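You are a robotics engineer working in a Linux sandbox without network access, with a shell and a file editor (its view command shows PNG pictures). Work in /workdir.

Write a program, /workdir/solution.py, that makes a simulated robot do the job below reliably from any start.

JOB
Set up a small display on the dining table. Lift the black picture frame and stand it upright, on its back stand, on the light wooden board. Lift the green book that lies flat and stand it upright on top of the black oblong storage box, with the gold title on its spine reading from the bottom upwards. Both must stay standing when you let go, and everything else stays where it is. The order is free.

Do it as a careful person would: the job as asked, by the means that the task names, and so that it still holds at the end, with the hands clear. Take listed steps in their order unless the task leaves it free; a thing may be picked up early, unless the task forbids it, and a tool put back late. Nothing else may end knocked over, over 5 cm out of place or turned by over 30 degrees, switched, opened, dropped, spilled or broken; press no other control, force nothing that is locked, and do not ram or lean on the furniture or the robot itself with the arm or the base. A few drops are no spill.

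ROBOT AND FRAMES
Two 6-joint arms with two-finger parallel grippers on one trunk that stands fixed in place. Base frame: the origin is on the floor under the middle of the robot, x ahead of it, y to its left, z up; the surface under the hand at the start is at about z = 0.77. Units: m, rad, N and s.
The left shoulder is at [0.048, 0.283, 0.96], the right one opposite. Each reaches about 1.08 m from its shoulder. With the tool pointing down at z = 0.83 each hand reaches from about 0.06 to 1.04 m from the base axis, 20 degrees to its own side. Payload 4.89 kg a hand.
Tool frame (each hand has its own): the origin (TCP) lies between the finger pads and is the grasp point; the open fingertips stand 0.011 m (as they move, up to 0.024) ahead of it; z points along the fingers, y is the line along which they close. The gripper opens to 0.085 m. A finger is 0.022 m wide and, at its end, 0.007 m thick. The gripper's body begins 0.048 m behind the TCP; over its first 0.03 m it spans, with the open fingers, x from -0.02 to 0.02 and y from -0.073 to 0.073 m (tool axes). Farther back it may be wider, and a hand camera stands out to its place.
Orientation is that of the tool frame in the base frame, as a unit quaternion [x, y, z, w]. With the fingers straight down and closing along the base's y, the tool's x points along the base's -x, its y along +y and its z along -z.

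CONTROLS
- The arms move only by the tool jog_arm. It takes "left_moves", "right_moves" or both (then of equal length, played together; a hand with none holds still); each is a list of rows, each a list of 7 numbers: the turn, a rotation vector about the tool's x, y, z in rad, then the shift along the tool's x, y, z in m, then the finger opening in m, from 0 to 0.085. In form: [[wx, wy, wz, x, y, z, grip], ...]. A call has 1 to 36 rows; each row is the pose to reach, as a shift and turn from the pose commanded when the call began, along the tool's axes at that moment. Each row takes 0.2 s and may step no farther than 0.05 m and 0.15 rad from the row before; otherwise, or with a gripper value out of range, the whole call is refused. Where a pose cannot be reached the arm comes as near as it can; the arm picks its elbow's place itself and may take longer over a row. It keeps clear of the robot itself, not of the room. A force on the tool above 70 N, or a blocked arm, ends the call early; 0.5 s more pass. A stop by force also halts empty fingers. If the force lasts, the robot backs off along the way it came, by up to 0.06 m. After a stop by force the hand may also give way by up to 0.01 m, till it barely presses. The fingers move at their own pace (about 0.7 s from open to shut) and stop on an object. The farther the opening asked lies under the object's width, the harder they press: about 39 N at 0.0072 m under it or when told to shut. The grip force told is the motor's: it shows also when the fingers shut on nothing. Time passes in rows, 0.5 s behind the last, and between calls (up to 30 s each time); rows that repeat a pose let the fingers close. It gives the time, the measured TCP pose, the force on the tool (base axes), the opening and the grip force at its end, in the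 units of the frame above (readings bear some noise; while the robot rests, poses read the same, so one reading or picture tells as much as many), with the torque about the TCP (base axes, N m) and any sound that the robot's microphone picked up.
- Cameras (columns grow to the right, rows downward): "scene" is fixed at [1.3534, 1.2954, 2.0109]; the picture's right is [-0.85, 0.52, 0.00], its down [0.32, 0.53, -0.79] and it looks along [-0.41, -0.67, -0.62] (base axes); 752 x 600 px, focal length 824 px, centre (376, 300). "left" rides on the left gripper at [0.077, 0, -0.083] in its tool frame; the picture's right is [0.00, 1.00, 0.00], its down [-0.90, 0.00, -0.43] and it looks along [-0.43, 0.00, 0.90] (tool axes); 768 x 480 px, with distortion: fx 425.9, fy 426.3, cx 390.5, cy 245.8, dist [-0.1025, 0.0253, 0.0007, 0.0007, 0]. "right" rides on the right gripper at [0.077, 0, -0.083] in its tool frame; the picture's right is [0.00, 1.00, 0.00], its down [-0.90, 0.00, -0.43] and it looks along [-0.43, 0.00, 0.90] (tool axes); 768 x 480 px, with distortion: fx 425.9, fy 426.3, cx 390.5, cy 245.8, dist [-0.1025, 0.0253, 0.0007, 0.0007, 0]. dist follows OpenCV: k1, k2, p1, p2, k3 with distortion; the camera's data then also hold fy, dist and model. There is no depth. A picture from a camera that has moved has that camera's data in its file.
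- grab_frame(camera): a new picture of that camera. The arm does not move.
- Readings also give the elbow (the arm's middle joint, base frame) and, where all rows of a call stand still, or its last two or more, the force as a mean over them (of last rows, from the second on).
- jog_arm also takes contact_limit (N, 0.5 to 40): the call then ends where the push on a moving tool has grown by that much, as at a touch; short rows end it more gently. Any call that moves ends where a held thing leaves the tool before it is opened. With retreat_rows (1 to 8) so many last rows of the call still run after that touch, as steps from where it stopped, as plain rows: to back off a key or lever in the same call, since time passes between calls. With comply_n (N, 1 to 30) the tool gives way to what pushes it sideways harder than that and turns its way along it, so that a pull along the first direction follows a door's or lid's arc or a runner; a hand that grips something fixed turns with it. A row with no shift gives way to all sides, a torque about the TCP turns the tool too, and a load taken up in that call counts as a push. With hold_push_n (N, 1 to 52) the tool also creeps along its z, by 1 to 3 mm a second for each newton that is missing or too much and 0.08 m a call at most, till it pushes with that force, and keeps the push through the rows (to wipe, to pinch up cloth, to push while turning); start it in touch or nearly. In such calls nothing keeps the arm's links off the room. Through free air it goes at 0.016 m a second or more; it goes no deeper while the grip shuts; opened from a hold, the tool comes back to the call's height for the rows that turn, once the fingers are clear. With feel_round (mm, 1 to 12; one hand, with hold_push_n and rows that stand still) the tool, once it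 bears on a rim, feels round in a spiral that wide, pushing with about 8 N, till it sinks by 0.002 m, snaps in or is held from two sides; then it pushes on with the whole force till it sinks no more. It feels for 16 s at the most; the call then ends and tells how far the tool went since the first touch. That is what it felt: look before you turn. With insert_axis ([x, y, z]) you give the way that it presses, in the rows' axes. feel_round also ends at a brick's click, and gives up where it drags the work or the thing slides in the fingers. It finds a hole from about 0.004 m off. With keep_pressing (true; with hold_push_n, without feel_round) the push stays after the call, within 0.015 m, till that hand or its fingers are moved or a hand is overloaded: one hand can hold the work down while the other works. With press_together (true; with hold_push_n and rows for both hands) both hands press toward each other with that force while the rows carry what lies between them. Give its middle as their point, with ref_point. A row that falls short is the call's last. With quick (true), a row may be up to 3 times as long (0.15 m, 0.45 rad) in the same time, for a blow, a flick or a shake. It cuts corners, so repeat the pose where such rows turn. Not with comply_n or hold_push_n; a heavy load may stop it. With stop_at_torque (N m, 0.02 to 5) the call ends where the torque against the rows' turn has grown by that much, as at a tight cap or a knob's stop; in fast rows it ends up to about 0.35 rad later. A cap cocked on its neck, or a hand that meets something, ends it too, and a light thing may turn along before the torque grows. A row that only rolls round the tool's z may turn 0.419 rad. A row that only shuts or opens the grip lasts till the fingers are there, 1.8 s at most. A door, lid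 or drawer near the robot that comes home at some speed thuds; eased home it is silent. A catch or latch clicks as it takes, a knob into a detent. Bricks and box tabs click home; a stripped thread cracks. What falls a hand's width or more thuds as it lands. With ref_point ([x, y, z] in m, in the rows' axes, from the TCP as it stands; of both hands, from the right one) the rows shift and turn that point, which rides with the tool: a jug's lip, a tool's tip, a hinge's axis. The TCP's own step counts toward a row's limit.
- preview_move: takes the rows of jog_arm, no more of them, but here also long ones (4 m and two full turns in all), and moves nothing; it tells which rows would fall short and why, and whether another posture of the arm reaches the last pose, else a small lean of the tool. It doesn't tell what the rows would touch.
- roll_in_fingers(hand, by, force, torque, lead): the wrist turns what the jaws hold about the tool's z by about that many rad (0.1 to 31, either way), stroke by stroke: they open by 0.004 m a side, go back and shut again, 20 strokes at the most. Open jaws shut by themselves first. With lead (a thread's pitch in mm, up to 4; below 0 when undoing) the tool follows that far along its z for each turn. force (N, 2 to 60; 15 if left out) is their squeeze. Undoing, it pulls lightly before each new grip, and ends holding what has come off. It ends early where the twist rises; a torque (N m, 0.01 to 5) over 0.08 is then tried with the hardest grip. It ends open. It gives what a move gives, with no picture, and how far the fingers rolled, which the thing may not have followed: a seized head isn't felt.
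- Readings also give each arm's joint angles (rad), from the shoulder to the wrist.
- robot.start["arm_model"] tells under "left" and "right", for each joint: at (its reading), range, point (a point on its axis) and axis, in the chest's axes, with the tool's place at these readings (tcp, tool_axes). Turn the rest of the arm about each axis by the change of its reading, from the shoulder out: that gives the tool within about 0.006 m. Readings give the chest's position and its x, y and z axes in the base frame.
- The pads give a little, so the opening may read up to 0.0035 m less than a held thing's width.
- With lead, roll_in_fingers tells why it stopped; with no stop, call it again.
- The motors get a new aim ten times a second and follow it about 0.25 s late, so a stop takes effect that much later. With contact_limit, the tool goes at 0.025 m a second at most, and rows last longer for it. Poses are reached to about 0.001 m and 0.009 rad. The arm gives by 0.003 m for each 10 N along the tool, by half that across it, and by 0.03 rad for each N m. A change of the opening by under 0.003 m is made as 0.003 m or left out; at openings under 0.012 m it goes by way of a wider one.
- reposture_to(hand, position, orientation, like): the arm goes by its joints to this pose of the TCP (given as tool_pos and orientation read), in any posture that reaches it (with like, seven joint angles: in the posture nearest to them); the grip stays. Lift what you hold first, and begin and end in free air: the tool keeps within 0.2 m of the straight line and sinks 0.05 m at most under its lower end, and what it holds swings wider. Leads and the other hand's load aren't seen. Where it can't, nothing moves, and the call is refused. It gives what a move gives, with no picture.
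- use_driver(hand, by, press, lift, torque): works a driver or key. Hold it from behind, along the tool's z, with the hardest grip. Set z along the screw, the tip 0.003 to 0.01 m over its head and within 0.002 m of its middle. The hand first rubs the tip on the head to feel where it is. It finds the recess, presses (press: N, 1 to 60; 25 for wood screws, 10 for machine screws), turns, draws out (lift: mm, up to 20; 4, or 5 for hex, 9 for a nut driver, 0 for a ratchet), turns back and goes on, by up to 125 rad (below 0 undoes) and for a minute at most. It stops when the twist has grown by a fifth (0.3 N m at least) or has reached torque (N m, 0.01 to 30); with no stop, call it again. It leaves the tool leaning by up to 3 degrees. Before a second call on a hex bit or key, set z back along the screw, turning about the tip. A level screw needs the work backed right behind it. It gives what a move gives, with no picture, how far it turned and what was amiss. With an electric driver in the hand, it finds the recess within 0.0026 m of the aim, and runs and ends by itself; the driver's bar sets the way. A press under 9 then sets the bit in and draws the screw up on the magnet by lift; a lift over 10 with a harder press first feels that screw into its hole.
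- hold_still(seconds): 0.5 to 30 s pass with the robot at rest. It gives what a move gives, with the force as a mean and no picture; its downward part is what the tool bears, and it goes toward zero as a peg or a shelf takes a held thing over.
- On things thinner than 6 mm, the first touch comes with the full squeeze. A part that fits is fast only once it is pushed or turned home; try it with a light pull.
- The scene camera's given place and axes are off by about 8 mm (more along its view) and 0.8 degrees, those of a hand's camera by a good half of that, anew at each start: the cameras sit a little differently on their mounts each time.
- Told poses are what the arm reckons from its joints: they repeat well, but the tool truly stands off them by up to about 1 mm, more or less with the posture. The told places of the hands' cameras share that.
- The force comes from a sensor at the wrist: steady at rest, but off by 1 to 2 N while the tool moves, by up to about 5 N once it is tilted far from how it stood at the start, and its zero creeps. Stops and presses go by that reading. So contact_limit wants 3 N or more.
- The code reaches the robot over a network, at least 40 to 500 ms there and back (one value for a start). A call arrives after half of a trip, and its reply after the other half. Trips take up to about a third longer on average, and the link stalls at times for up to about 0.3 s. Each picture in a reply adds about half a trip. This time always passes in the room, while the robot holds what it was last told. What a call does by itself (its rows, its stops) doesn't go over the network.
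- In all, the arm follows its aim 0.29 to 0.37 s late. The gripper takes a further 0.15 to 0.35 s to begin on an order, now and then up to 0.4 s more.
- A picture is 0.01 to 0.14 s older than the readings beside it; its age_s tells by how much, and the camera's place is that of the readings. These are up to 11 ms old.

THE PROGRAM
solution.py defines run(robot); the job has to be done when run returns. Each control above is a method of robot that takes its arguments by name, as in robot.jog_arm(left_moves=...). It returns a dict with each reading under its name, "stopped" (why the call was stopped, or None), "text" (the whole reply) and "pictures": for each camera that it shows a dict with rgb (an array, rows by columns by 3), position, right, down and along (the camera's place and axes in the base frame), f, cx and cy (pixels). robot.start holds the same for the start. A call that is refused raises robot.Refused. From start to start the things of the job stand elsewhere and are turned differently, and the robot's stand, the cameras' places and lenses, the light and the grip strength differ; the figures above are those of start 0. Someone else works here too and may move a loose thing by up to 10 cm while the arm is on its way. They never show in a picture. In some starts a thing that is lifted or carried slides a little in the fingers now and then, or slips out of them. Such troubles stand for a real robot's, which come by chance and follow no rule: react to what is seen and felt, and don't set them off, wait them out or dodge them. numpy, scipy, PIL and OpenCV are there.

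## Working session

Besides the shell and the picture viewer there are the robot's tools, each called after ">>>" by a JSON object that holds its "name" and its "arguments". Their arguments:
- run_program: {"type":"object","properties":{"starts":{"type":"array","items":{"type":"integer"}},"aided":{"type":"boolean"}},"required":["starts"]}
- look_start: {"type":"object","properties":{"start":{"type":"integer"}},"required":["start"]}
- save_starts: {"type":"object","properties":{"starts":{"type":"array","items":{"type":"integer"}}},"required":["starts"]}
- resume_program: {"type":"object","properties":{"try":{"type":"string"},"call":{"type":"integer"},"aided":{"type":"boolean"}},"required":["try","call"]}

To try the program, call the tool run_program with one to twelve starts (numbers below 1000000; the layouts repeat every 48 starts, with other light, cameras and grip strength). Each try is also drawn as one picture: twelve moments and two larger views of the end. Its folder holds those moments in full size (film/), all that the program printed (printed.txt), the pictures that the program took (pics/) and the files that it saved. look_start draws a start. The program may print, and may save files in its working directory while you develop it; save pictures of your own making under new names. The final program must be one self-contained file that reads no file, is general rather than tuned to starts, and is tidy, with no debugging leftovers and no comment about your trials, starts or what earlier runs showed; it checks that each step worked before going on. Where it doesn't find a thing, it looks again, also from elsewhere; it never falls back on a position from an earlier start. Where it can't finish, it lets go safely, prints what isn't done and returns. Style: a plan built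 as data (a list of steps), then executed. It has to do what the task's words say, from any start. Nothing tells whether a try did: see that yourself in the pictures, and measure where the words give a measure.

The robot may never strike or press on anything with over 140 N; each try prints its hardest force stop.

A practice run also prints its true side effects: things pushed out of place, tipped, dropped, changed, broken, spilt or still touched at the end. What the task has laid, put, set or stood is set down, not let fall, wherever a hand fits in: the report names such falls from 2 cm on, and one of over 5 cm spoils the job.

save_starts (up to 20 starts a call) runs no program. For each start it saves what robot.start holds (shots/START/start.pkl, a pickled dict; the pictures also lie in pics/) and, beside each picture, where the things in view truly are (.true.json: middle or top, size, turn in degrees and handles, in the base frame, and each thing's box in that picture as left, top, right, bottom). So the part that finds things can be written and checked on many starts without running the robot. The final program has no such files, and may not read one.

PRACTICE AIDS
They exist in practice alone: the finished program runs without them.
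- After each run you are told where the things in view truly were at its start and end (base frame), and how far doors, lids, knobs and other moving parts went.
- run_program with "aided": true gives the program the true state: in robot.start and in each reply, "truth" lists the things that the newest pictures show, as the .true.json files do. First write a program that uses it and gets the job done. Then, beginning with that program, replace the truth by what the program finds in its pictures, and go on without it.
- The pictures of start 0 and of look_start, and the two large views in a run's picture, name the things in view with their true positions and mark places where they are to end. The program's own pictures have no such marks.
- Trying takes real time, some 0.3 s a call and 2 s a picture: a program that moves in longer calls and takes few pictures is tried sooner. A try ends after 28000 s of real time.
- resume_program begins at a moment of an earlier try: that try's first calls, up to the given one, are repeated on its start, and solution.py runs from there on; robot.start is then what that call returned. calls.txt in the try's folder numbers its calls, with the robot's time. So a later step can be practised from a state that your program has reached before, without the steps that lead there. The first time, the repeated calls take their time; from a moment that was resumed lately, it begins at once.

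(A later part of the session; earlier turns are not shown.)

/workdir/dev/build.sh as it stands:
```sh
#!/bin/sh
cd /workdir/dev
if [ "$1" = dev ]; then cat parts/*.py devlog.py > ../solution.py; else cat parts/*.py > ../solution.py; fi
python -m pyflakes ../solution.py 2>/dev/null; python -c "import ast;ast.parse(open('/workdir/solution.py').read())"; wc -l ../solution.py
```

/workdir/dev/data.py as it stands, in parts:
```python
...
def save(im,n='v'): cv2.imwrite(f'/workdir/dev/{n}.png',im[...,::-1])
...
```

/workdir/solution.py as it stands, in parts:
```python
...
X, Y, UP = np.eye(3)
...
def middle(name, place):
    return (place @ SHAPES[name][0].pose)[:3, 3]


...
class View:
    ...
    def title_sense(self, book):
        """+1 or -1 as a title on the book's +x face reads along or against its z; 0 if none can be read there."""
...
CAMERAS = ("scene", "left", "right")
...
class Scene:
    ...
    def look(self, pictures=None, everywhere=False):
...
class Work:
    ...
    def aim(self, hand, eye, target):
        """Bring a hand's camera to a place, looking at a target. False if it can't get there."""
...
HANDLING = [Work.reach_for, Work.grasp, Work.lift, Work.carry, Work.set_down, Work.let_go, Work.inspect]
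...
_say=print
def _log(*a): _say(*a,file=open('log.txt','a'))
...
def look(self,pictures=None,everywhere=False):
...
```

```bash
cd /workdir; cat dev/parts/70_work.py; cat dev/devlog.py; cat dev/ed.py; cat dev/summ.py
```

```text
# ---------------------------------------------------------------- the steps

# guard: the change of force at which carrying stops, for a thing that is carried close over the table.
Task = namedtuple("Task", "thing base hand planner thickness pace guard")

ATTEMPTS, REGRIPS = 10, 5
# Places for the hand cameras to watch from. The later pairs serve when a thing isn't found.
POSTS = [{"right": (0.30, -0.40, 1.50), "left": (0.30, 0.42, 1.50)},
         {"right": (0.50, -0.55, 1.42), "left": (0.50, 0.50, 1.45)},
         {"right": (0.48, -0.24, 1.45), "left": (0.46, 0.2, 1.45)}]


def aimed(eye, target):
    along = unit(np.subtract(target, eye))
    right = unit(np.cross(UP, along))
    return pose(np.stack([right, np.cross(along, right), along], 1), eye)


def differ(a, b, distance, angle):
    return bool((np.array(gap(a, b)) > (distance, angle)).any())


def needed(found, lack, kind=Trouble):
    if found is None:
        raise kind(lack)
    return found


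class Work:
    """The steps of the job. Each one checks its outcome, and raises Trouble if it didn't work."""

    def __init__(self, robot):
        self.rig = Rig(robot)
        self.scene = Scene(self.rig)
        self.scene.look(robot.start["pictures"])
        self.places = self.scene.places
        self.pick = self.origin = self.goal = None
        self.title_read, self.set_down_things, self.regrips = False, set(), REGRIPS
        # The moves (joint angles, finger opening) made since the hand was last where it could let go.
        self.trail = []

    def planner(self, task):
        return task.planner(self.rig, self.places, task.hand, task.thing)

    def travel(self, hand, goal, pause=0.0):
        """Bring an empty hand to joint angles; from far off, only till it is within the pause's distance of them."""
        arm = self.rig.arms[hand]
        for _ in range(3):
            room = Planner(self.rig, self.places, hand).room
            q = filled(needed(room.route(self.rig.joints(hand), goal), f"no free way for the {hand} arm"), 0.04)
            distance = np.linalg.norm((arm.tool(q) - arm.tool(goal))[:, :3, 3], axis=1)
            stops = np.flatnonzero((distance >= pause) & (np.abs(q[:, 4]) > BENT))
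            stopped = self.rig.follow(hand, q[:stops[-1] + 1] if distance[0] > 1.5 * pause and len(stops) else q, BRISK)
            if stopped != ASTRAY:
                break
        if stopped:
            raise Trouble(f"the {hand} arm stopped on its way: {stopped}")

    def aim(self, hand, eye, target):
        """Bring a hand's camera to a place, looking at a target. False if it can't get there."""
        tool = aimed(eye, target) @ inverse(self.rig.mounts[hand])
        if not differ(tool, self.rig.tool(hand), 0.03, 0.1):
            return True
        room = Planner(self.rig, self.places, hand).room
        q = room.follows(tool[None], 1, 0.03)
        if q is None or room.route(self.rig.joints(hand), q[0]) is None:
            return False
        self.travel(hand, q[0])
        return True

    def watch(self, task):
        """Look at a task's thing and base with both hands well clear, from one pair of posts after another."""
        wanted = [task.thing, task.base]
        for posts in POSTS:
            target = TABLE_MIDDLE
            if posts is POSTS[0] and all(name in self.places for name in RESTS):
                target = np.mean([middle(name, self.places[name]) for name in wanted], 0) * (1, 1, 0) + target * UP
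            for hand in (task.hand, OTHER[task.hand]):
                self.aim(hand, posts[hand], target)
            self.scene.look(everywhere=posts is not POSTS[0])
            if self.scene.seen.issuperset(wanted) and all(name in self.places for name in RESTS):
                return
        for name in set(wanted) - self.scene.seen:
            raise DeadEnd(f"the {name} isn't to be seen")

    def read_title(self, task):
        """Find the book's spine and the way its title reads: these tell which end is to be the top."""
        eyes = []
        for (out, up), hand, side in itertools.product(((0.27, 0.22), (0.32, 0.14), (0.2, 0.28)), OTHER, (1, -1)):
            centre, outward = middle("book", self.places["book"]), side * self.places["book"][:3, 0]
            eye = centre + out * outward + up * UP
            shoulder = self.rig.arms[hand].shoulder
            if outward @ (shoulder - centre) > -0.1 and shoulder[1] * eye[1] > 0:
                eyes.append((hand != task.hand, hand, eye, centre + 0.05 * outward))
        for _, hand, eye, target in sorted(eyes, key=lambda entry: entry[0]):
            if not self.aim(hand, eye, target):
                continue
            self.scene.look()
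            book, view = self.places["book"], self.scene.sight.views[CAMERAS.index(hand)]
            if book[:3, 0] @ (view.eye - book[:3, 3]) < 0:
                book = half_turned("book", book, UP)
            sense = view.title_sense(book) if "book" in self.scene.seen else 0
            if hand != task.hand:
                self.aim(hand, POSTS[0][hand], TABLE_MIDDLE)
            if sense:
                self.places["book"], self.title_read = book if sense > 0 else half_turned("book", book, X), True
                return
        if not self.title_read:
            raise DeadEnd("the title on the book's spine can't be read")

    def draw_nearer(self, task):
        """A frame too far off to be taken by its middle is first drawn nearer by a corner, where that is possible."""
        planner = self.planner(task)
        if planner.pick(leans=(0, 10, 18)) is None and planner.corner_pick() is not None:
            self.reach_for(task, FramePlanner.corner_pick)
            self.grasp(task)
            way = self.planner(task).drawing(self.rig.tool(task.hand), self.scene.grip)
            self.advance(task, needed(way, "no way to draw the frame nearer"), GENTLE)
            self.let_go(task)

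    def stand_up(self, task):
        """Where no one grip suits both the lying book and a far box, the book is first stood up where it is."""
        if self.planner(task).pick() is None:
            for step in HANDLING:
                step(self, task._replace(base="canister", planner=InterimPlanner))

    def reach_for(self, task, choose=None):
        """Bring the open hand just short of the thing, looking again on the way and once there."""
        choose, key = choose or task.planner.pick, None
        for _ in range(7):
            self.pick = needed(choose(self.planner(task), key), f"no grip on the {task.thing} is within reach", DeadEnd)
            key, waiting = self.pick.key, self.pick.enter[0]
            there = not differ(self.rig.tool(task.hand), self.rig.arms[task.hand].tool(waiting), 0.015, 0.1)
            if there and np.abs(self.rig.joints(task.hand) - waiting).max() < 0.4:
                return
            self.travel(task.hand, waiting, pause=0.16)
            self.scene.look()
            if task.thing not in self.scene.seen:
                raise Trouble(f"the {task.thing} is no longer where it was")
        raise Trouble(f"the {task.thing} doesn't stay put")

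    def advance(self, task, q, pace, touch=None, may_stop=False):
        """Follow joint angles with a thing in or near the hand. Returns why it stopped early, where it may."""
        rig, hand = self.rig, task.hand
        q = np.vstack([rig.joints(hand), q])
        stopped = rig.follow(hand, q, pace, **({"contact_limit": touch} if touch else {}))
        self.trail.append((q[:np.abs(q - rig.joints(hand)).max(1).argmin() + 1], rig.opening[hand]))
        if self.scene.held and stopped:
            # Fingers that have lost their load take a moment to shut.
            rig.rest(1.5)
        if self.scene.held and ("left the tool" in (stopped or "") or not self.fingers_hold(task)):
            self.scene.release()
            self.trail.clear()
            raise Trouble(f"the {task.thing} slipped from the fingers")
        if stopped and not may_stop:
            raise Trouble(f"the {hand} hand stopped: {stopped}")
        return stopped or ""

    def fingers_hold(self, task):
        return abs(self.rig.width(task.hand) - task.thickness) < 0.006

    def grasp(self, task):
        pick, place = self.pick, self.places[task.thing]
        self.advance(task, pick.enter, GENTLE, touch=6)
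        self.scene.look()
        self.origin = self.places[task.thing]
        if task.thing not in self.scene.seen or differ(place, self.origin, 0.012, 0.07):
            raise Trouble(f"the {task.thing} has moved")
        self.set_down_things.discard(task.thing)
        if pick.tip is not None:
            self.rig.set_fingers(task.hand, pick.narrow, 4)
            self.advance(task, pick.tip, GENTLE)
        self.rig.set_fingers(task.hand, 0.0, 6)
        if not self.fingers_hold(task):
            raise Trouble(f"the fingers didn't shut on the {task.thing}")
        self.scene.hold(task.thing, task.hand, pick.grip)

    def lift(self, task):
        way = self.planner(task).lift(self.rig.tool(task.hand), self.scene.grip)
        self.advance(task, needed(way, f"no way to lift the {task.thing}"), GENTLE)
        self.trail.clear()
        self.scene.look()

    def check_grip(self, task):
        """A thing that has slid far is put down and taken anew, where there is a place for that."""
        slid = self.scene.grip[2, 3] - self.pick.grip[2, 3] > 0.016
        if slid and self.regrips and self.planner(task).refuge(self.origin) is not None:
            self.regrips -= 1
            self.trail.clear()
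            raise Trouble(f"the {task.thing} has slid toward the fingertips")

    def stretches(self, hand, q, length=0.15):
        """A way cut into lengths, wherever the hand points down."""
        tools, cuts = self.rig.arms[hand].tool(q), [0]
        covered = np.cumsum(np.linalg.norm(np.diff(tools[:, :3, 3], axis=0, prepend=tools[:1, :3, 3]), axis=1))
        for i in np.flatnonzero((tools[:, 2, 2] < -0.6) & (q[:, 4] > 0.7) & (covered < covered[-1] - length / 2)):
            if covered[i] - covered[cuts[-1]] > length:
                cuts.append(i)
        return np.split(q, cuts[1:])

    def carry(self, task):
        """Bring the thing to just over its base. If it slides, or the base is moved, the way is planned anew."""
        for _ in range(12):
            self.check_grip(task)
            grip, base = self.scene.grip, self.places[task.base]
            found = self.planner(task).carry(self.rig.tool(task.hand), grip)
            way, goal = needed(found, f"no free way for the {task.thing} to the {task.base}")
            self.goal = inverse(base) @ goal
            for stretch in self.stretches(task.hand, way):
                stopped = self.advance(task, stretch, task.pace, task.guard, may_stop=True)
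                self.scene.look()
                if (stopped or differ(grip, self.scene.grip, 0.012, 0.12)
                        or differ(base, self.places[task.base], 0.012, 0.07)):
                    break
            else:
                return
        raise Trouble(f"the {task.thing} doesn't come to rest over the {task.base}")

    def lower(self, task, place):
        """Bring the held thing to just over a pose and on down past it, till it bears. False if nothing is met."""
        rig, hand = self.rig, task.hand
        tool = place @ self.scene.grip
        height = rig.tool(hand)[2, 3] - tool[2, 3]
        q = rig.straight(hand, raised(tool, np.clip(height, 0, 0.015)), raised(tool, -0.015))
        if q is None:
            q = rig.straight(hand, raised(rig.tool(hand), -height - 0.015))
        return q is not None and "force" in self.advance(task, q, CREEP, touch=9, may_stop=True)

    def set_down(self, task):
        for _ in range(3):
            touched = self.lower(task, self.places[task.base] @ self.goal)
            self.scene.look()
            if touched and underside(task.thing, self.places[task.thing]) < TABLE_Z + TOPS[task.base] + 0.006:
                self.set_down_things.add(task.thing)
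                return
        raise Trouble(f"the {task.thing} doesn't come to bear on the {task.base}")

    def let_go(self, task):
        self.trail.clear()
        self.scene.release()
        self.rig.set_fingers(task.hand, OPEN, 8)
        way = self.planner(task).leaves(self.rig.tool(task.hand), self.rig.bend(task.hand))
        if way is not None:
            self.advance(task, way, STEADY)
            self.trail.clear()
        self.scene.look()

    def is_done(self, task):
        """Whether the thing was set down, and was last seen upright on its base."""
        if task.thing not in self.set_down_things:
            return False
        place = settled(task.thing, self.places[task.thing], self.places)
        return (place is not None and place[2, 2] > 0.99 and abs(place[2, 3] - TABLE_Z - TOPS[task.base]) < 0.003
                and overhang(corners(task.thing, place), task.base, self.places[task.base]).max() < 0.012)

    def inspect(self, task):
        self.watch(task)
        if not self.is_done(task):
            raise Trouble(f"the {task.thing} doesn't stand well on the {task.base}")

    def back_out(self, task):
        """After trouble: go back to where the thing can be put down, put it down and take the hand off it."""
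        rig, hand = self.rig, task.hand
        while self.trail:
            q, opening = self.trail.pop()
            if opening != rig.opening[hand]:
                self.scene.release()
                rig.set_fingers(hand, opening, 6)
            rig.follow(hand, q[::-1], STEADY, contact_limit=12)
        if self.scene.held and self.fingers_hold(task):
            self.scene.look()
            refuge = self.planner(task).refuge(self.origin)
            self.lower(task, self.origin if refuge is None else refuge)
        if rig.opening[hand] < OPEN:
            self.let_go(task)

    def carry_out(self, task, steps):
        """Run a task's steps, and after trouble run them again from the first."""
        for _ in range(ATTEMPTS):
            try:
                self.back_out(task)
                for step in steps:
                    step(self, task)
                return
            except Trouble as trouble:
                print(f"{task.thing}: {trouble}")
                if isinstance(trouble, DeadEnd):
                    return


# ---------------------------------------------------------------- the plan

HANDLING = [Work.reach_for, Work.grasp, Work.lift, Work.carry, Work.set_down, Work.let_go]
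PLAN = [
    (Task("frame", "board", "right", FramePlanner, FRAME_THICK, GENTLE, 4.5),
     [Work.watch, Work.draw_nearer, *HANDLING, Work.inspect]),
    (Task("book", "box", "left", BookPlanner, BOOK_THICK, STEADY, None),
     [Work.watch, Work.read_title, Work.stand_up, *HANDLING, Work.inspect]),
]


def run(robot):
    work = Work(robot)
    # The second round puts right what has been disturbed meanwhile.
    for task, steps in PLAN * 2:
        if not work.is_done(task):
            work.carry_out(task, steps)
            work.carry_out(task, [])
    for task, _ in PLAN:
        print(f"{'Done' if work.is_done(task) else 'NOT done'}: the {task.thing} upright on the {task.base}.")


# ======== dev logging
import pickle as _pk, time as _t, sys as _sys
np.set_printoptions(precision=3,suppress=True,linewidth=200)
_say=print
def _log(*a): _say(*a,file=open('log.txt','a'))
def print(*a):
    _say(*[str(x)[:110] for x in a]); _log('>>>',*a)
_L=[]; _T={}; _tag=['start']; _prev={}
def _world(T):
    W={}
    for n,t in T.items():
        a=np.radians(t['yaw'])
        if n=='standing picture': W['frame']=(np.array(t['centre']),t['yaw'],t.get('tilt'))
        if n=='board': W['board']=(np.array(t['top'])-(0,0,0.01),t['yaw'],t.get('tilt'))
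        if n=='black storage box': W['box']=(np.array(t['centre']),t['yaw'],t.get('tilt'))
        if n=='book': W['book']=(np.array(t['centre']),t['yaw'],t.get('tilt'))
    return W
def _pictures(self,cameras):
    out={}; _T.clear()
    for c in cameras:
        rep=self.robot.grab_frame(camera=c); out[c]=rep['pictures'][c]
        for t in rep.get('truth',[]): _T[t['name']]=t
    _L.append(dict(tag=_tag[0],pictures={c:dict(p,rgb=cv2.imencode('.png',p['rgb'])[1]) for c,p in out.items()},truth=dict(_T),reading={k:v for k,v in self.reading.items() if k not in('pictures','truth','text')}))
    return out
Rig.pictures=_pictures
_look=Scene.look
def look(self,pictures=None,everywhere=False):
    before=dict(self.places); g=self.grip; t=_t.process_time(); _look(self,pictures,everywhere); out=''
    W=_world(_T)
    for n in RESTS:
        if n not in self.places: out+=' %s ?'%n; continue
        mine=apply(self.places[n],(0,0.05,0.165))[0] if n=='frame' else middle(n,self.places[n])
        out+=' %s%s'%(n,'' if n in self.seen else '(UNSEEN)')
        if n in W:
            e=(mine-W[n][0])*1000; out+=str(np.round(e).astype(int))
            if np.abs(e).max()>12: out+='WRONG%s'%(W[n],); _say('WRONG',_tag[0],n,np.round(e))
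            if n in _prev and n!=self.held and np.linalg.norm(_prev[n]-W[n][0])>0.01: out+='MOVED%s'%np.round((W[n][0]-_prev[n])*1000); _say('MOVED',_tag[0],n,np.round((W[n][0]-_prev[n])*1000))
            _prev[n]=W[n][0]
        else: out+=str(mine)
    if self.held: out+=' grip %s'%self.grip[:3,3]
    if _L and pictures is None: _L[-1].update(before=before,places=dict(self.places),held=self.held,hand=self.hand,grip=g,mounts=self.sight.mounts,cov=self.sight.covariance)
    _log('  look %.1f cpu %.1f'%(self.rig.reading['clock'],_t.process_time()-t),out)
Scene.look=look
_jog=Rig._jog
def jog(self,hand,tools,openings=None,**o):
    st=_jog(self,hand,tools,openings,**o); l=self.reading
    _log('    jog',hand,len(tools),o or '',l['clock'],'p',np.array(l[hand+'_tool_pos']),'q',self.joints(hand).round(2),'F',l[hand+'_force'],'w',l[hand+'_gripper_width'],(st or '')[:130],'SOUND' if 'thud' in l['text'] else '')
    return st
Rig._jog=jog
_swing=Rig._swing
def swing(self,hand,q):
    r=_swing(self,hand,q); l=self.reading; _log('    swing',hand,r,l['clock'],'q',self.joints(hand).round(2),'aim',q.round(2),l['stopped'])
    if not r: _say('SWING REFUSED')
    return r
Rig._swing=swing
def _wrap(f):
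    def g(self,task,*a):
        _tag[0]=task.thing+' '+f.__name__; _log(_tag[0]); r=f(self,task,*a)
        if f.__name__=='reach_for': _log('  pick',self.pick.key,self.pick.narrow)
        if f.__name__=='set_down': _say(task.thing,self.pick.key,'slid %.0f'%(1000*(self.scene.grip[2,3]-self.pick.grip[2,3])),'t %.0f'%self.rig.reading['clock'])
        return r
    return g
PLAN=[(t,[_wrap(s) for s in steps]) for t,steps in PLAN]
_run=run
def run(robot):
    try: _run(robot)
    finally: _pk.dump(_L,open('looks.pkl','wb'))
def sub(path, old, new):
    path='/workdir/dev/parts/'+path
    s=open(path).read(); assert s.count(old)==1,(path,old,s.count(old)); open(path,'w').write(s.replace(old,new))
def between(path, first, nxt, new):
    path='/workdir/dev/parts/'+path
    s=open(path).read(); a=s.index(first); b=s.index(nxt,a); open(path,'w').write(s[:a]+new+s[b:])
import json,glob,pickle,numpy as np
from PIL import Image
ids=sorted(int(p.split('/')[1]) for p in glob.glob('shots/*'))
for i in ids:
    T={}
    for c in ['scene','left','right']:
        for t in json.load(open(f'shots/{i}/pics/000_{c}.true.json'))['things']: T[t['name']]=t
    s=pickle.load(open(f'shots/{i}/start.pkl','rb'))
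    print(i, s['left_tool_pos'],s['right_tool_pos'],s['chest position'],s['pictures']['scene']['position'])
    for n,t in T.items():
        if n!='board': print('    ',n,t.get('centre'),t['size'],t['yaw'],t.get('tilt'),t.get('foot_top_z'))
for k in range(0,len(ids),6):
    W=Image.new('RGB',(752*3,600*2))
    for j,i in enumerate(ids[k:k+6]):
        W.paste(Image.open(f'shots/{i}/pics/000_scene.png'),(752*(j%3),600*(j//3)))
    W.save(f'dev/sheet{k//6}.png')
```

```bash
cd /workdir; dev/build.sh dev; cat >> solution.py <<'EOF'

def _forced(self, task):
    _tag[0]='forced'; _log('forced stand_up')
    if self.places['book'][2,2] < 0.5:
        for step in HANDLING:
            _log('interim', step.__name__)
            step(self, task._replace(base="canister", planner=InterimPlanner))
PLAN[1][1][2]=_forced
PLAN=PLAN[1:]
EOF
python -c "import ast;ast.parse(open('/workdir/solution.py').read())"
```

```text
1607 ../solution.py
```

>>> {"name": "run_program", "arguments": {"starts": [1,6,21], "aided": true}}

```text
start 1: the program ran to its end; ended at 130 s after 88 calls; force stops 0; side effects: none; picture: runs/017_start1/film.png
truly, at the start (base frame, m): standing picture middle [0.815, -0.211, 0.935], turned 64.0 degrees; board top [0.472, -0.153, 0.79], turned 0.0 degrees; book middle [0.52, 0.13, 0.933], turned -179.0 degrees; black storage box middle [0.9, 0.209, 0.832], turned 145.0 degrees; tea canister middle [0.52, 0.13, 0.837], turned 180.0 degrees; wooden board middle [0.472, -0.153, 0.78], turned 0.0 degrees
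truly, at the end (base frame, m): standing picture middle [0.815, -0.211, 0.935], turned 64.0 degrees; board top [0.472, -0.153, 0.79], turned 0.0 degrees; book middle [0.899, 0.21, 0.995], turned 55.0 degrees; black storage box middle [0.9, 0.209, 0.832], turned 145.0 degrees
book (15, 1) slid -1 t 113
Done: the book upright on the box.

start 6: the program ran to its end; ended at 132 s after 88 calls; force stops 0; side effects: none; picture: runs/017_start6/film.png
truly, at the start (base frame, m): standing picture middle [0.819, -0.09, 0.935], turned 125.0 degrees; board top [0.416, -0.085, 0.79], turned 27.0 degrees; book middle [0.52, 0.18, 0.933], turned -179.0 degrees; black storage box middle [0.77, 0.316, 0.832], turned -57.0 degrees; tea canister middle [0.52, 0.18, 0.837], turned -180.0 degrees; wooden board middle [0.416, -0.085, 0.78], turned 27.0 degrees
truly, at the end (base frame, m): standing picture middle [0.819, -0.09, 0.935], turned 125.0 degrees; board top [0.416, -0.085, 0.79], turned 27.0 degrees; book middle [0.769, 0.314, 0.995], turned 33.0 degrees; black storage box middle [0.77, 0.316, 0.832], turned -57.0 degrees
book (0, 1) slid -1 t 117
Done: the book upright on the box.

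start 21: the program ran to its end; ended at 121 s after 92 calls; force stops 0; side effects: none; picture: runs/017_start21/film.png
truly, at the start (base frame, m): standing picture middle [0.933, -0.316, 0.935], turned 102.0 degrees; board top [0.544, -0.25, 0.79], turned 136.0 degrees; book middle [0.52, 0.18, 0.933], turned -179.0 degrees; black storage box middle [0.86, 0.074, 0.832], turned 180.0 degrees; tea canister middle [0.52, 0.18, 0.837], turned 180.0 degrees; wooden board middle [0.544, -0.25, 0.78], turned 136.0 degrees
truly, at the end (base frame, m): standing picture middle [0.933, -0.316, 0.935], turned 102.0 degrees; board top [0.544, -0.25, 0.79], turned 136.0 degrees; book middle [0.859, 0.076, 0.995], turned 90.0 degrees; black storage box middle [0.86, 0.074, 0.832], turned 180.0 degrees
book (22, 1) slid 14 t 106
Done: the book upright on the box.
```

View /workdir/runs/017_start21/film.png

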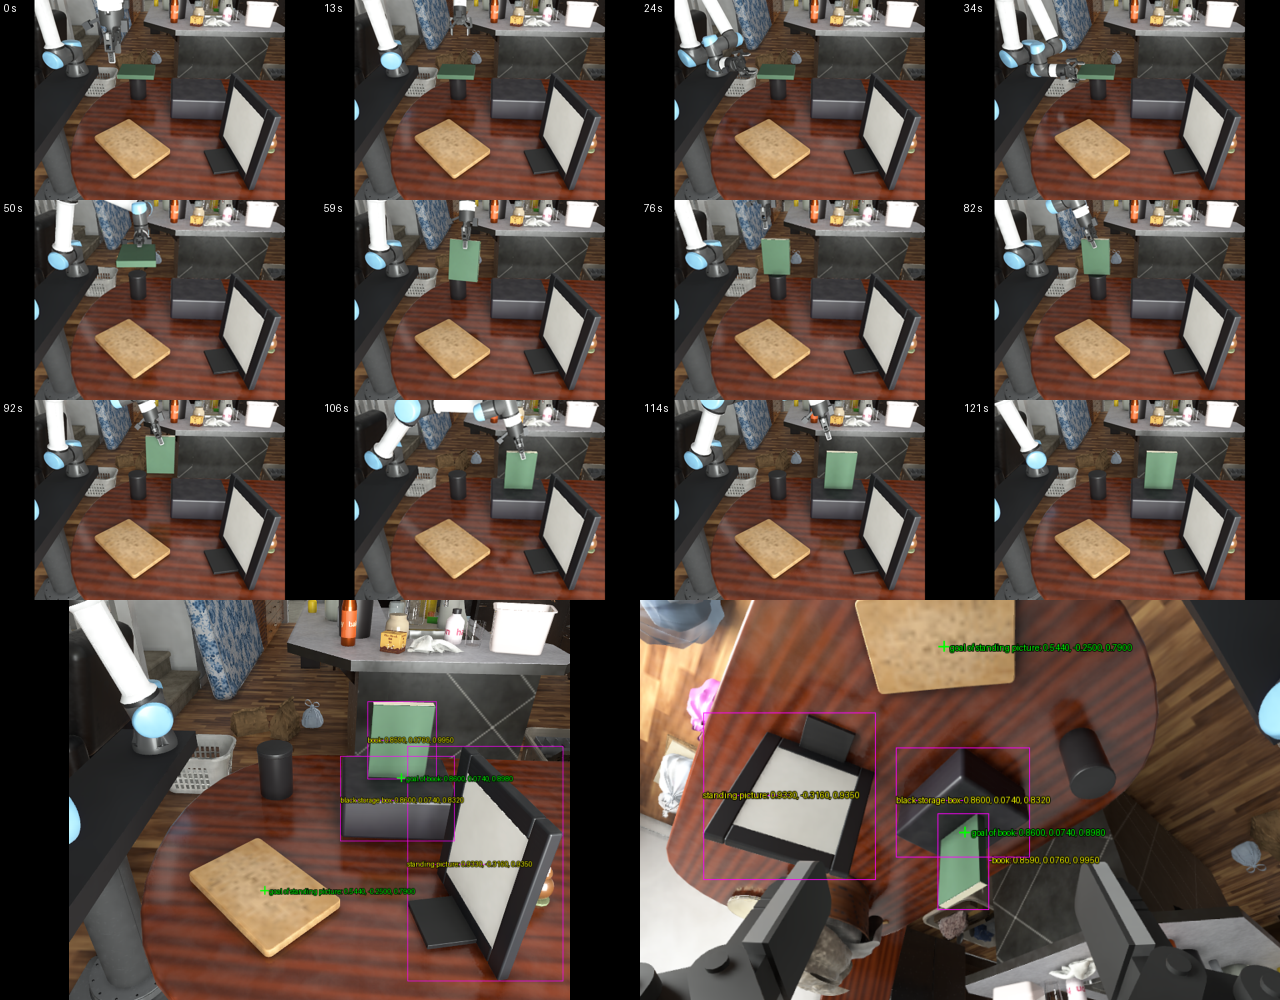

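```bash
cd /workdir; cut -c1-260 runs/017_start21/log.txt; ls runs/017_start21 runs/017_start21/film; ls runs/017_start21/pics | tail -8
```

```text
  look 0.0 cpu 2.7  book[0.518 0.182 0.933] frame[ 0.928 -0.313  0.935] box[0.858 0.075 0.832] board[ 0.542 -0.247  0.78 ]
book watch
    jog left 12  5.9 p [0.371 0.366 1.431] q [-0.38 -0.27  1.    0.82  1.44 -1.02] F [0.3, -0.1, 0.7] w 0.0853  
    jog right 12  9.0 p [ 0.358 -0.321  1.444] q [-0.39 -0.31  1.    0.76  1.27 -1.32] F [1.4, 0.3, 0.5] w 0.0853  
  look 9.0 cpu 0.7  book[0 0 0] frame[-2  2  0] box[-4  0  0] board[0 1 0]
book read_title
    jog left 12  13.0 p [0.522 0.348 1.101] q [-0.32 -0.11  1.79  1.57  1.24 -1.91] F [0.7, 0.1, 0.7] w 0.0853  
  look 13.0 cpu 0.5  book[ 0 -2  0] frame[-2  2  0] box[ 0 -1  1] board[0 1 0]
forced stand_up
interim reach_for
    jog left 14  19.2 p [0.403 0.016 1.116] q [ 0.09 -0.06  2.08  1.34  0.19 -1.82] F [-0.6, 3.1, -0.4] w 0.0853  
    swing left True 20.6 q [ 0.09 -0.06  2.09  1.38 -0.2  -1.78] aim [ 0.09 -0.06  2.09  1.37 -0.21 -1.79] None
    jog left 15  24.3 p [0.409 0.051 1.032] q [ 0.63  0.01  2.47  1.13 -1.75 -1.65] F [-2.1, 1.6, 1.5] w 0.0853  
  look 24.3 cpu 1.0  book[ 0 -2  0] frame[-2  0  0] box[-3 -1  1] board[0 0 0]
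    jog left 9  29.2 p [0.394 0.178 0.933] q [ 0.66  0.1   2.57  1.09 -2.22 -1.57] F [-2.0, 0.6, 1.0] w 0.0853  
  look 29.2 cpu 0.6  book[ 0 -1  0] frame[-2  1  0] box[-1 -1  0] board[0 1 0]
interim grasp
    jog left 8 {'contact_limit': 6} 34.4 p [0.441 0.18  0.932] q [ 0.54  0.15  2.52  1.1  -2.1  -1.58] F [-2.6, 0.9, 1.5] w 0.0853  
  look 34.4 cpu 0.7  book[ 0 -1  0] frame[-2  1  0] box[ 0 -1  0] board[0 1 0]
    jog left 8  38.8 p [0.441 0.18  0.933] q [ 0.54  0.15  2.52  1.1  -2.1  -1.58] F [-2.6, 0.6, 2.0] w 0.0259  
interim lift
    jog left 7  40.9 p [0.442 0.18  0.978] q [ 0.53 -0.    2.48  0.91 -2.1  -1.57] F [-3.2, 1.4, -4.1] w 0.0259  
  look 40.9 cpu 0.7  book[ 1 -1 -1] frame[-2  1  0] box[ 0 -1  0] board[0 1 0] grip [ 0.001 -0.     0.18 ]
interim carry
    jog left 29  49.6 p [ 0.566 -0.011  1.136] q [ 0.11  0.31  1.61  0.42 -0.19 -1.5 ] F [-0.1, 3.3, -4.7] w 0.0259  
    swing left True 51.0 q [ 0.11  0.31  1.61  0.44  0.2  -1.48] aim [ 0.11  0.31  1.61  0.45  0.2  -1.47] None
    jog left 17  55.1 p [0.543 0.046 1.048] q [ 0.11  0.3   1.61  1.48  0.71 -0.54] F [0.4, 2.5, -5.8] w 0.0259  
  look 55.1 cpu 0.5  book[ 1  0 -1] frame[-2  1  0] box[-2  0  0] board[0 1 0] grip [ 0.002 -0.     0.183]
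    jog left 14  59.3 p [0.584 0.093 1.123] q [0.22 0.2  1.44 1.67 1.27 0.14] F [0.9, 0.1, -5.1] w 0.0259  
  look 59.3 cpu 0.6  book[ 0  0 -1] frame[-2  1  0] box[0 0 0] board[0 1 0] grip [0.003 0.    0.183]
    jog left 11  63.0 p [0.521 0.179 1.145] q [0.22 0.02 1.55 1.58 1.56 0.22] F [0.3, -0.6, -4.9] w 0.0259  
  look 63.0 cpu 0.5  book[ 0  0 -1] frame[-2  1  0] box[0 0 0] board[0 2 0] grip [0.003 0.    0.184]
interim set_down
    jog left 17 {'contact_limit': 9} 67.4 p [0.523 0.179 1.103] q [0.22 0.02 1.66 1.71 1.57 0.21] F [0.1, 0.3, -0.9] w 0.0259 stopped in row 15 (left hand): the force on the tool changed by as much as was asked; the commanded pose now lies on the row's lin 
  look 69.5 cpu 0.5  book[ 0  0 -1] frame[-2  1  0] box[1 0 0] board[0 2 0] grip [0.003 0.    0.184]
interim let_go
    jog left 10  73.5 p [0.523 0.179 1.103] q [0.22 0.02 1.66 1.71 1.57 0.21] F [-0.1, 0.0, 0.7] w 0.0853  
    jog left 9  76.0 p [0.477 0.203 1.187] q [ 0.19 -0.11  1.57  1.48  1.57  0.18] F [0.4, -0.4, -0.4] w 0.0853  
  look 76.0 cpu 0.4  book[0 0 0] frame[-2  1  0] box[ 1 -1  1] board[-1  2  0]
book reach_for
    jog left 6  78.7 p [0.502 0.179 1.144] q [ 0.28 -0.18  1.87  2.05  1.67  0.26] F [0.0, -0.1, 1.3] w 0.0853  
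  look 78.7 cpu 0.5  book[ 0 -1  0] frame[-1  1  0] box[1 0 0] board[0 1 0]
  pick (22, 1) None
book grasp
    jog left 7 {'contact_limit': 6} 82.4 p [0.52  0.178 1.099] q [ 0.27 -0.13  1.94  2.19  1.67  0.25] F [0.1, -0.4, 1.3] w 0.0853  
  look 82.4 cpu 0.6  book[ 0 -1  0] frame[-1  1  0] box[1 1 0] board[0 1 0]
    jog left 8  86.8 p [0.52  0.178 1.099] q [ 0.27 -0.13  1.94  2.19  1.67  0.25] F [0.2, -0.6, 1.7] w 0.0259  
book lift
    jog left 7  88.9 p [0.521 0.179 1.144] q [ 0.27 -0.15  1.84  2.07  1.67  0.25] F [0.1, -0.7, -5.1] w 0.0259  
  look 88.9 cpu 0.6  book[-1  0 -1] frame[-2  1  0] box[1 1 0] board[0 1 0] grip [0.001 0.    0.18 ]
book carry
    jog left 10  92.4 p [0.654 0.138 1.134] q [0.28 0.19 1.53 2.09 1.67 0.25] F [-0.2, 0.0, -4.6] w 0.0259  
  look 92.4 cpu 0.7  book[0 0 0] frame[-2  1  0] box[0 1 0] board[0 1 0] grip [0.001 0.    0.185]
    jog left 15  97.0 p [0.862 0.076 1.119] q [0.28 0.77 0.7  1.84 1.68 0.26] F [-0.6, -0.5, -4.8] w 0.0259  
  look 97.0 cpu 0.7  book[ 0 -1  0] frame[-2  0  0] box[-1  0  0] board[0 1 0] grip [0.001 0.    0.193]
    jog left 4  99.6 p [0.86  0.073 1.133] q [0.28 0.79 0.61 1.74 1.68 0.26] F [0.6, -0.8, -4.3] w 0.0259  
  look 99.6 cpu 0.7  book[-1 -1  0] frame[-2  0  0] box[-1  0  0] board[0 1 0] grip [0.001 0.    0.192]
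book set_down
    jog left 18 {'contact_limit': 9} 104.3 p [0.859 0.075 1.088] q [0.28 0.77 0.77 1.89 1.68 0.26] F [-0.1, -0.3, -3.1] w 0.0259 stopped in row 16 (left hand): the force on the tool changed by as much as was asked; the commanded pose now lies on the row's lin 
  look 106.4 cpu 0.4  book[0 0 0] frame[-2  0  0] box[-1  0  0] board[0 1 0] grip [0.001 0.    0.193]
book let_go
    jog left 10  111.5 p [0.86  0.075 1.088] q [0.28 0.77 0.77 1.9  1.68 0.26] F [0.1, -0.2, 0.9] w 0.0853  
    jog left 10  114.2 p [0.787 0.094 1.173] q [0.29 0.55 0.92 1.82 1.68 0.26] F [0.3, -0.7, 0.9] w 0.0853  
  look 114.2 cpu 0.6  book[0 0 0] frame[-2  0  0] box[-1  0  0] board[0 1 0]
book inspect
    jog left 18  119.4 p [0.387 0.368 1.446] q [-0.48 -0.3   1.02  0.87  1.31 -1.02] F [0.1, -0.4, 0.8] w 0.0853  
    jog right 4  120.9 p [ 0.377 -0.336  1.45 ] q [-0.44 -0.33  1.04  0.86  1.24 -1.12] F [1.2, 1.2, 0.6] w 0.0853  
  look 120.9 cpu 0.7  book[-1  0  0] frame[-2  1  0] box[0 0 0] board[-1  1  0]
>>> Done: the book upright on the box.
runs/017_start21:
calls.txt
film
film.png
log.txt
looks.pkl
pics
printed.txt
solution.py

runs/017_start21/film:
00_0s.png
01_13s.png
02_24s.png
03_34s.png
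04_50s.png
05_59s.png
06_76s.png
07_82s.png
08_92s.png
09_106s.png
10_114s.png
11_121s.png
099_right.json
099_right.png
103_scene.json
103_scene.png
104_left.json
104_left.png
105_right.json
105_right.png
```

```bash
cd /workdir; dev/build.sh dev; cat >> solution.py <<'EOF'

def _spine(self, task):
    b=self.places['book']; c=middle('book',b); o=b[:3,0]
    _say('spine faces',o, 'z', b[:3,2])
    for out,up in ((0.25,0.15),(0.2,0.22),(0.3,0.25),(0.18,0.3)):
        for hand in ('left','right'):
            if self.aim(hand, c+out*o+up*UP, c):
                self.scene.look()
                v=self.scene.sight.views[CAMERAS.index(hand)]
                cv2.imwrite('spine.png', v.rgb[...,::-1]); _say('sense', v.title_sense(self.places['book']), hand)
                return
    _say('no view')
PLAN[1][1].append(_spine)
EOF
python -c "import ast;ast.parse(open('/workdir/solution.py').read())"
```

```text
1607 ../solution.py
```

>>> {"name": "run_program", "arguments": {"starts": [97,102,107,112,117,122], "aided": true}}

```text
start 97: the program ran to its end; ended at 191 s after 106 calls; force stops 0; side effects: none; picture: runs/018_start97/film.png
truly, at the start (base frame, m): standing picture middle [0.815, -0.211, 0.935], turned 64.0 degrees; board top [0.472, -0.153, 0.79], turned 0.0 degrees; book middle [0.52, 0.13, 0.933], turned -179.0 degrees; black storage box middle [0.9, 0.209, 0.832], turned 145.0 degrees; tea canister middle [0.52, 0.13, 0.837], turned 180.0 degrees; wooden board middle [0.472, -0.153, 0.78], turned 0.0 degrees
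truly, at the end (base frame, m): standing picture middle [0.472, -0.153, 0.955], turned 0.0 degrees; book middle [0.9, 0.208, 0.995], turned -125.0 degrees; black storage box middle [0.9, 0.209, 0.832], turned 145.0 degrees; tea canister lid middle [0.52, 0.13, 0.913], turned 180.0 degrees; tea canister middle [0.52, 0.13, 0.837], turned 180.0 degrees
frame (5, 1, 0) slid -0 t 62
book (-15, 1) slid -2 t 166
spine faces [-0.821  0.571  0.   ] z [0. 0. 1.]
sense 1 left
Done: the frame upright on the board.
Done: the book upright on the box.

start 102: the program ran to its end; ended at 188 s after 102 calls; force stops 0; side effects: none; picture: runs/018_start102/film.png
truly, at the start (base frame, m): standing picture middle [0.819, -0.09, 0.935], turned 125.0 degrees; board top [0.416, -0.085, 0.79], turned 27.0 degrees; book middle [0.52, 0.18, 0.933], turned -179.0 degrees; black storage box middle [0.77, 0.316, 0.832], turned -57.0 degrees; tea canister middle [0.52, 0.18, 0.837], turned -180.0 degrees; wooden board middle [0.416, -0.085, 0.78], turned 27.0 degrees
truly, at the end (base frame, m): standing picture middle [0.415, -0.082, 0.955], turned 27.0 degrees; board top [0.416, -0.085, 0.79], turned 27.0 degrees; book middle [0.77, 0.32, 0.995], turned 123.0 degrees; black storage box middle [0.77, 0.316, 0.832], turned -57.0 degrees
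frame (-10, 1, 10) slid 2 t 67
book (0, 1) slid -4 t 172
spine faces [0.85  0.526 0.   ] z [-0. -0.  1.]
no view
Done: the frame upright on the board.
Done: the book upright on the box.

start 107: the program ran to its end; ended at 201 s after 104 calls; force stops 0; side effects: none; picture: runs/018_start107/film.png
truly, at the start (base frame, m): standing picture middle [0.979, -0.262, 0.935], turned 66.0 degrees; board top [0.548, -0.354, 0.79], turned -125.0 degrees; book middle [0.52, 0.18, 0.933], turned -179.0 degrees; black storage box middle [0.78, 0.294, 0.832], turned -32.0 degrees; tea canister middle [0.52, 0.18, 0.837], turned 180.0 degrees; wooden board middle [0.548, -0.354, 0.78], turned -125.0 degrees
truly, at the end (base frame, m): standing picture middle [0.549, -0.351, 0.955], turned 55.0 degrees; board top [0.548, -0.354, 0.79], turned -125.0 degrees; book middle [0.779, 0.292, 0.995], turned 57.0 degrees; black storage box middle [0.78, 0.294, 0.832], turned -32.0 degrees
frame (30, -1, 18) slid 8 t 72
book (0, 1) slid 2 t 181
spine faces [ 0.847 -0.531 -0.   ] z [0. 0. 1.]
no view
Done: the frame upright on the board.
Done: the book upright on the box.

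start 112: the program ran to its end; ended at 361 s after 178 calls; force stops 0; side effects: none; picture: runs/018_start112/film.png
truly, at the start (base frame, m): standing picture middle [1.086, -0.209, 0.935], turned -6.0 degrees; board top [0.555, -0.363, 0.79], turned 51.0 degrees; book middle [0.52, 0.18, 0.933], turned -179.0 degrees; black storage box middle [0.799, 0.321, 0.832], turned 113.0 degrees; tea canister middle [0.52, 0.18, 0.837], turned 180.0 degrees; wooden board middle [0.555, -0.363, 0.78], turned 51.0 degrees
truly, at the end (base frame, m): standing picture middle [0.554, -0.365, 0.955], turned 51.0 degrees; board top [0.555, -0.363, 0.79], turned 51.0 degrees; book middle [0.799, 0.322, 0.995], turned 112.0 degrees; black storage box middle [0.799, 0.321, 0.832], turned 113.0 degrees
MOVED frame draw_nearer frame [-182.   20.    0.]
frame: the frame has slid toward the fingertips
MOVED frame carry frame [  1.   8. -12.]
frame: the frame has slid toward the fingertips
frame (15, 1, 0) slid 0 t 226
book (0, 1) slid 2 t 340
spine faces [0.932 0.364 0.   ] z [ 0. -0.  1.]
no view
Done: the frame upright on the board.
Done: the book upright on the box.

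start 117: the program ran to its end; ended at 197 s after 112 calls; force stops 0; side effects: none; picture: runs/018_start117/film.png
truly, at the start (base frame, m): standing picture middle [0.933, -0.316, 0.935], turned 102.0 degrees; board top [0.544, -0.25, 0.79], turned 136.0 degrees; book middle [0.52, 0.18, 0.933], turned -179.0 degrees; black storage box middle [0.86, 0.074, 0.832], turned -180.0 degrees; tea canister middle [0.52, 0.18, 0.837], turned -180.0 degrees; wooden board middle [0.544, -0.25, 0.78], turned 136.0 degrees
truly, at the end (base frame, m): standing picture middle [0.543, -0.249, 0.955], turned 136.0 degrees; board top [0.544, -0.25, 0.79], turned 136.0 degrees; book middle [0.841, 0.093, 0.995], turned -120.0 degrees; black storage box middle [0.86, 0.074, 0.832], turned 180.0 degrees; tea canister lid middle [0.52, 0.18, 0.913], turned 180.0 degrees; tea canister middle [0.52, 0.18, 0.837], turned 180.0 degrees
frame (0, 1, 26) slid 6 t 68
book (-10, 1) slid 13 t 173
spine faces [-0.868  0.496 -0.   ] z [-0. -0.  1.]
sense 1 left
Done: the frame upright on the board.
Done: the book upright on the box.

start 122: the program crashed; ended at 265 s after 131 calls; force stops 0; side effects: none; picture: runs/018_start122/film.png
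truly, at the start (base frame, m): standing picture middle [0.773, -0.429, 0.935], turned -151.0 degrees; board top [0.521, -0.086, 0.79], turned 76.0 degrees; book middle [0.57, 0.18, 0.933], turned -179.0 degrees; black storage box middle [0.966, 0.295, 0.832], turned -54.0 degrees; tea canister middle [0.57, 0.18, 0.837], turned 180.0 degrees; wooden board middle [0.521, -0.086, 0.78], turned 76.0 degrees
truly, at the end (base frame, m): standing picture middle [0.523, -0.089, 0.955], turned -104.0 degrees; board top [0.521, -0.086, 0.79], turned 76.0 degrees; book middle [0.968, 0.297, 0.995], turned -143.0 degrees; black storage box middle [0.966, 0.295, 0.832], turned -54.0 degrees; tea box middle [0.95, 0.78, 1.085], turned 150.0 degrees; tea canister lid middle [0.57, 0.18, 0.913], turned 180.0 degrees; white rag middle [1.091, 0.795, 1.067], its own corners [[1.085, 0.778, 1.051], [1.006, 0.802, 1.053], [1.0, 0.808, 1.051], [1.227, 0.795, 1.051]], 24% lying open
frame (0, 1, 0) slid 12 t 74
book (-37, 1) slid -0 t 235
spine faces [-0.6  0.8  0. ] z [-0. -0.  1.]
Traceback (most recent call last):
  File "solution.py", line 1606, in run
    try: _run(robot)
         ~~~~^^^^^^^
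  File "solution.py", line 1535, in run
    work.carry_out(task, steps)
    ~~~~~~~~~~~~~~^^^^^^^^^^^^^
  File "solution.py", line 1511, in carry_out
    step(self, task)
    ~~~~^^^^^^^^^^^^
  File "solution.py", line 1615, in _spine
    self.scene.look()
    ~~~~~~~~~~~~~~~^^
  File "solution.py", line 1569, in look
    W=_world(_T)
  File "solution.py", line 1552, in _world
    a=np.radians(t['yaw'])
                 ~^^^^^^^
KeyError: 'yaw'
```

```bash
cd /workdir; sed -i "s/        a=np.radians(t\['yaw'\])/        if 'yaw' not in t: continue/" dev/devlog.py; python -c "
from PIL import Image
W=Image.new('RGB',(1400,900))
for k,s in enumerate((97,117)):
    im=Image.open(f'runs/018_start{s}/spine.png').crop((250,60,530,420)).resize((700,900),Image.LANCZOS); W.paste(im,(700*k,0))
W.save('dev/v.png')"
```

```text
(no output)
```

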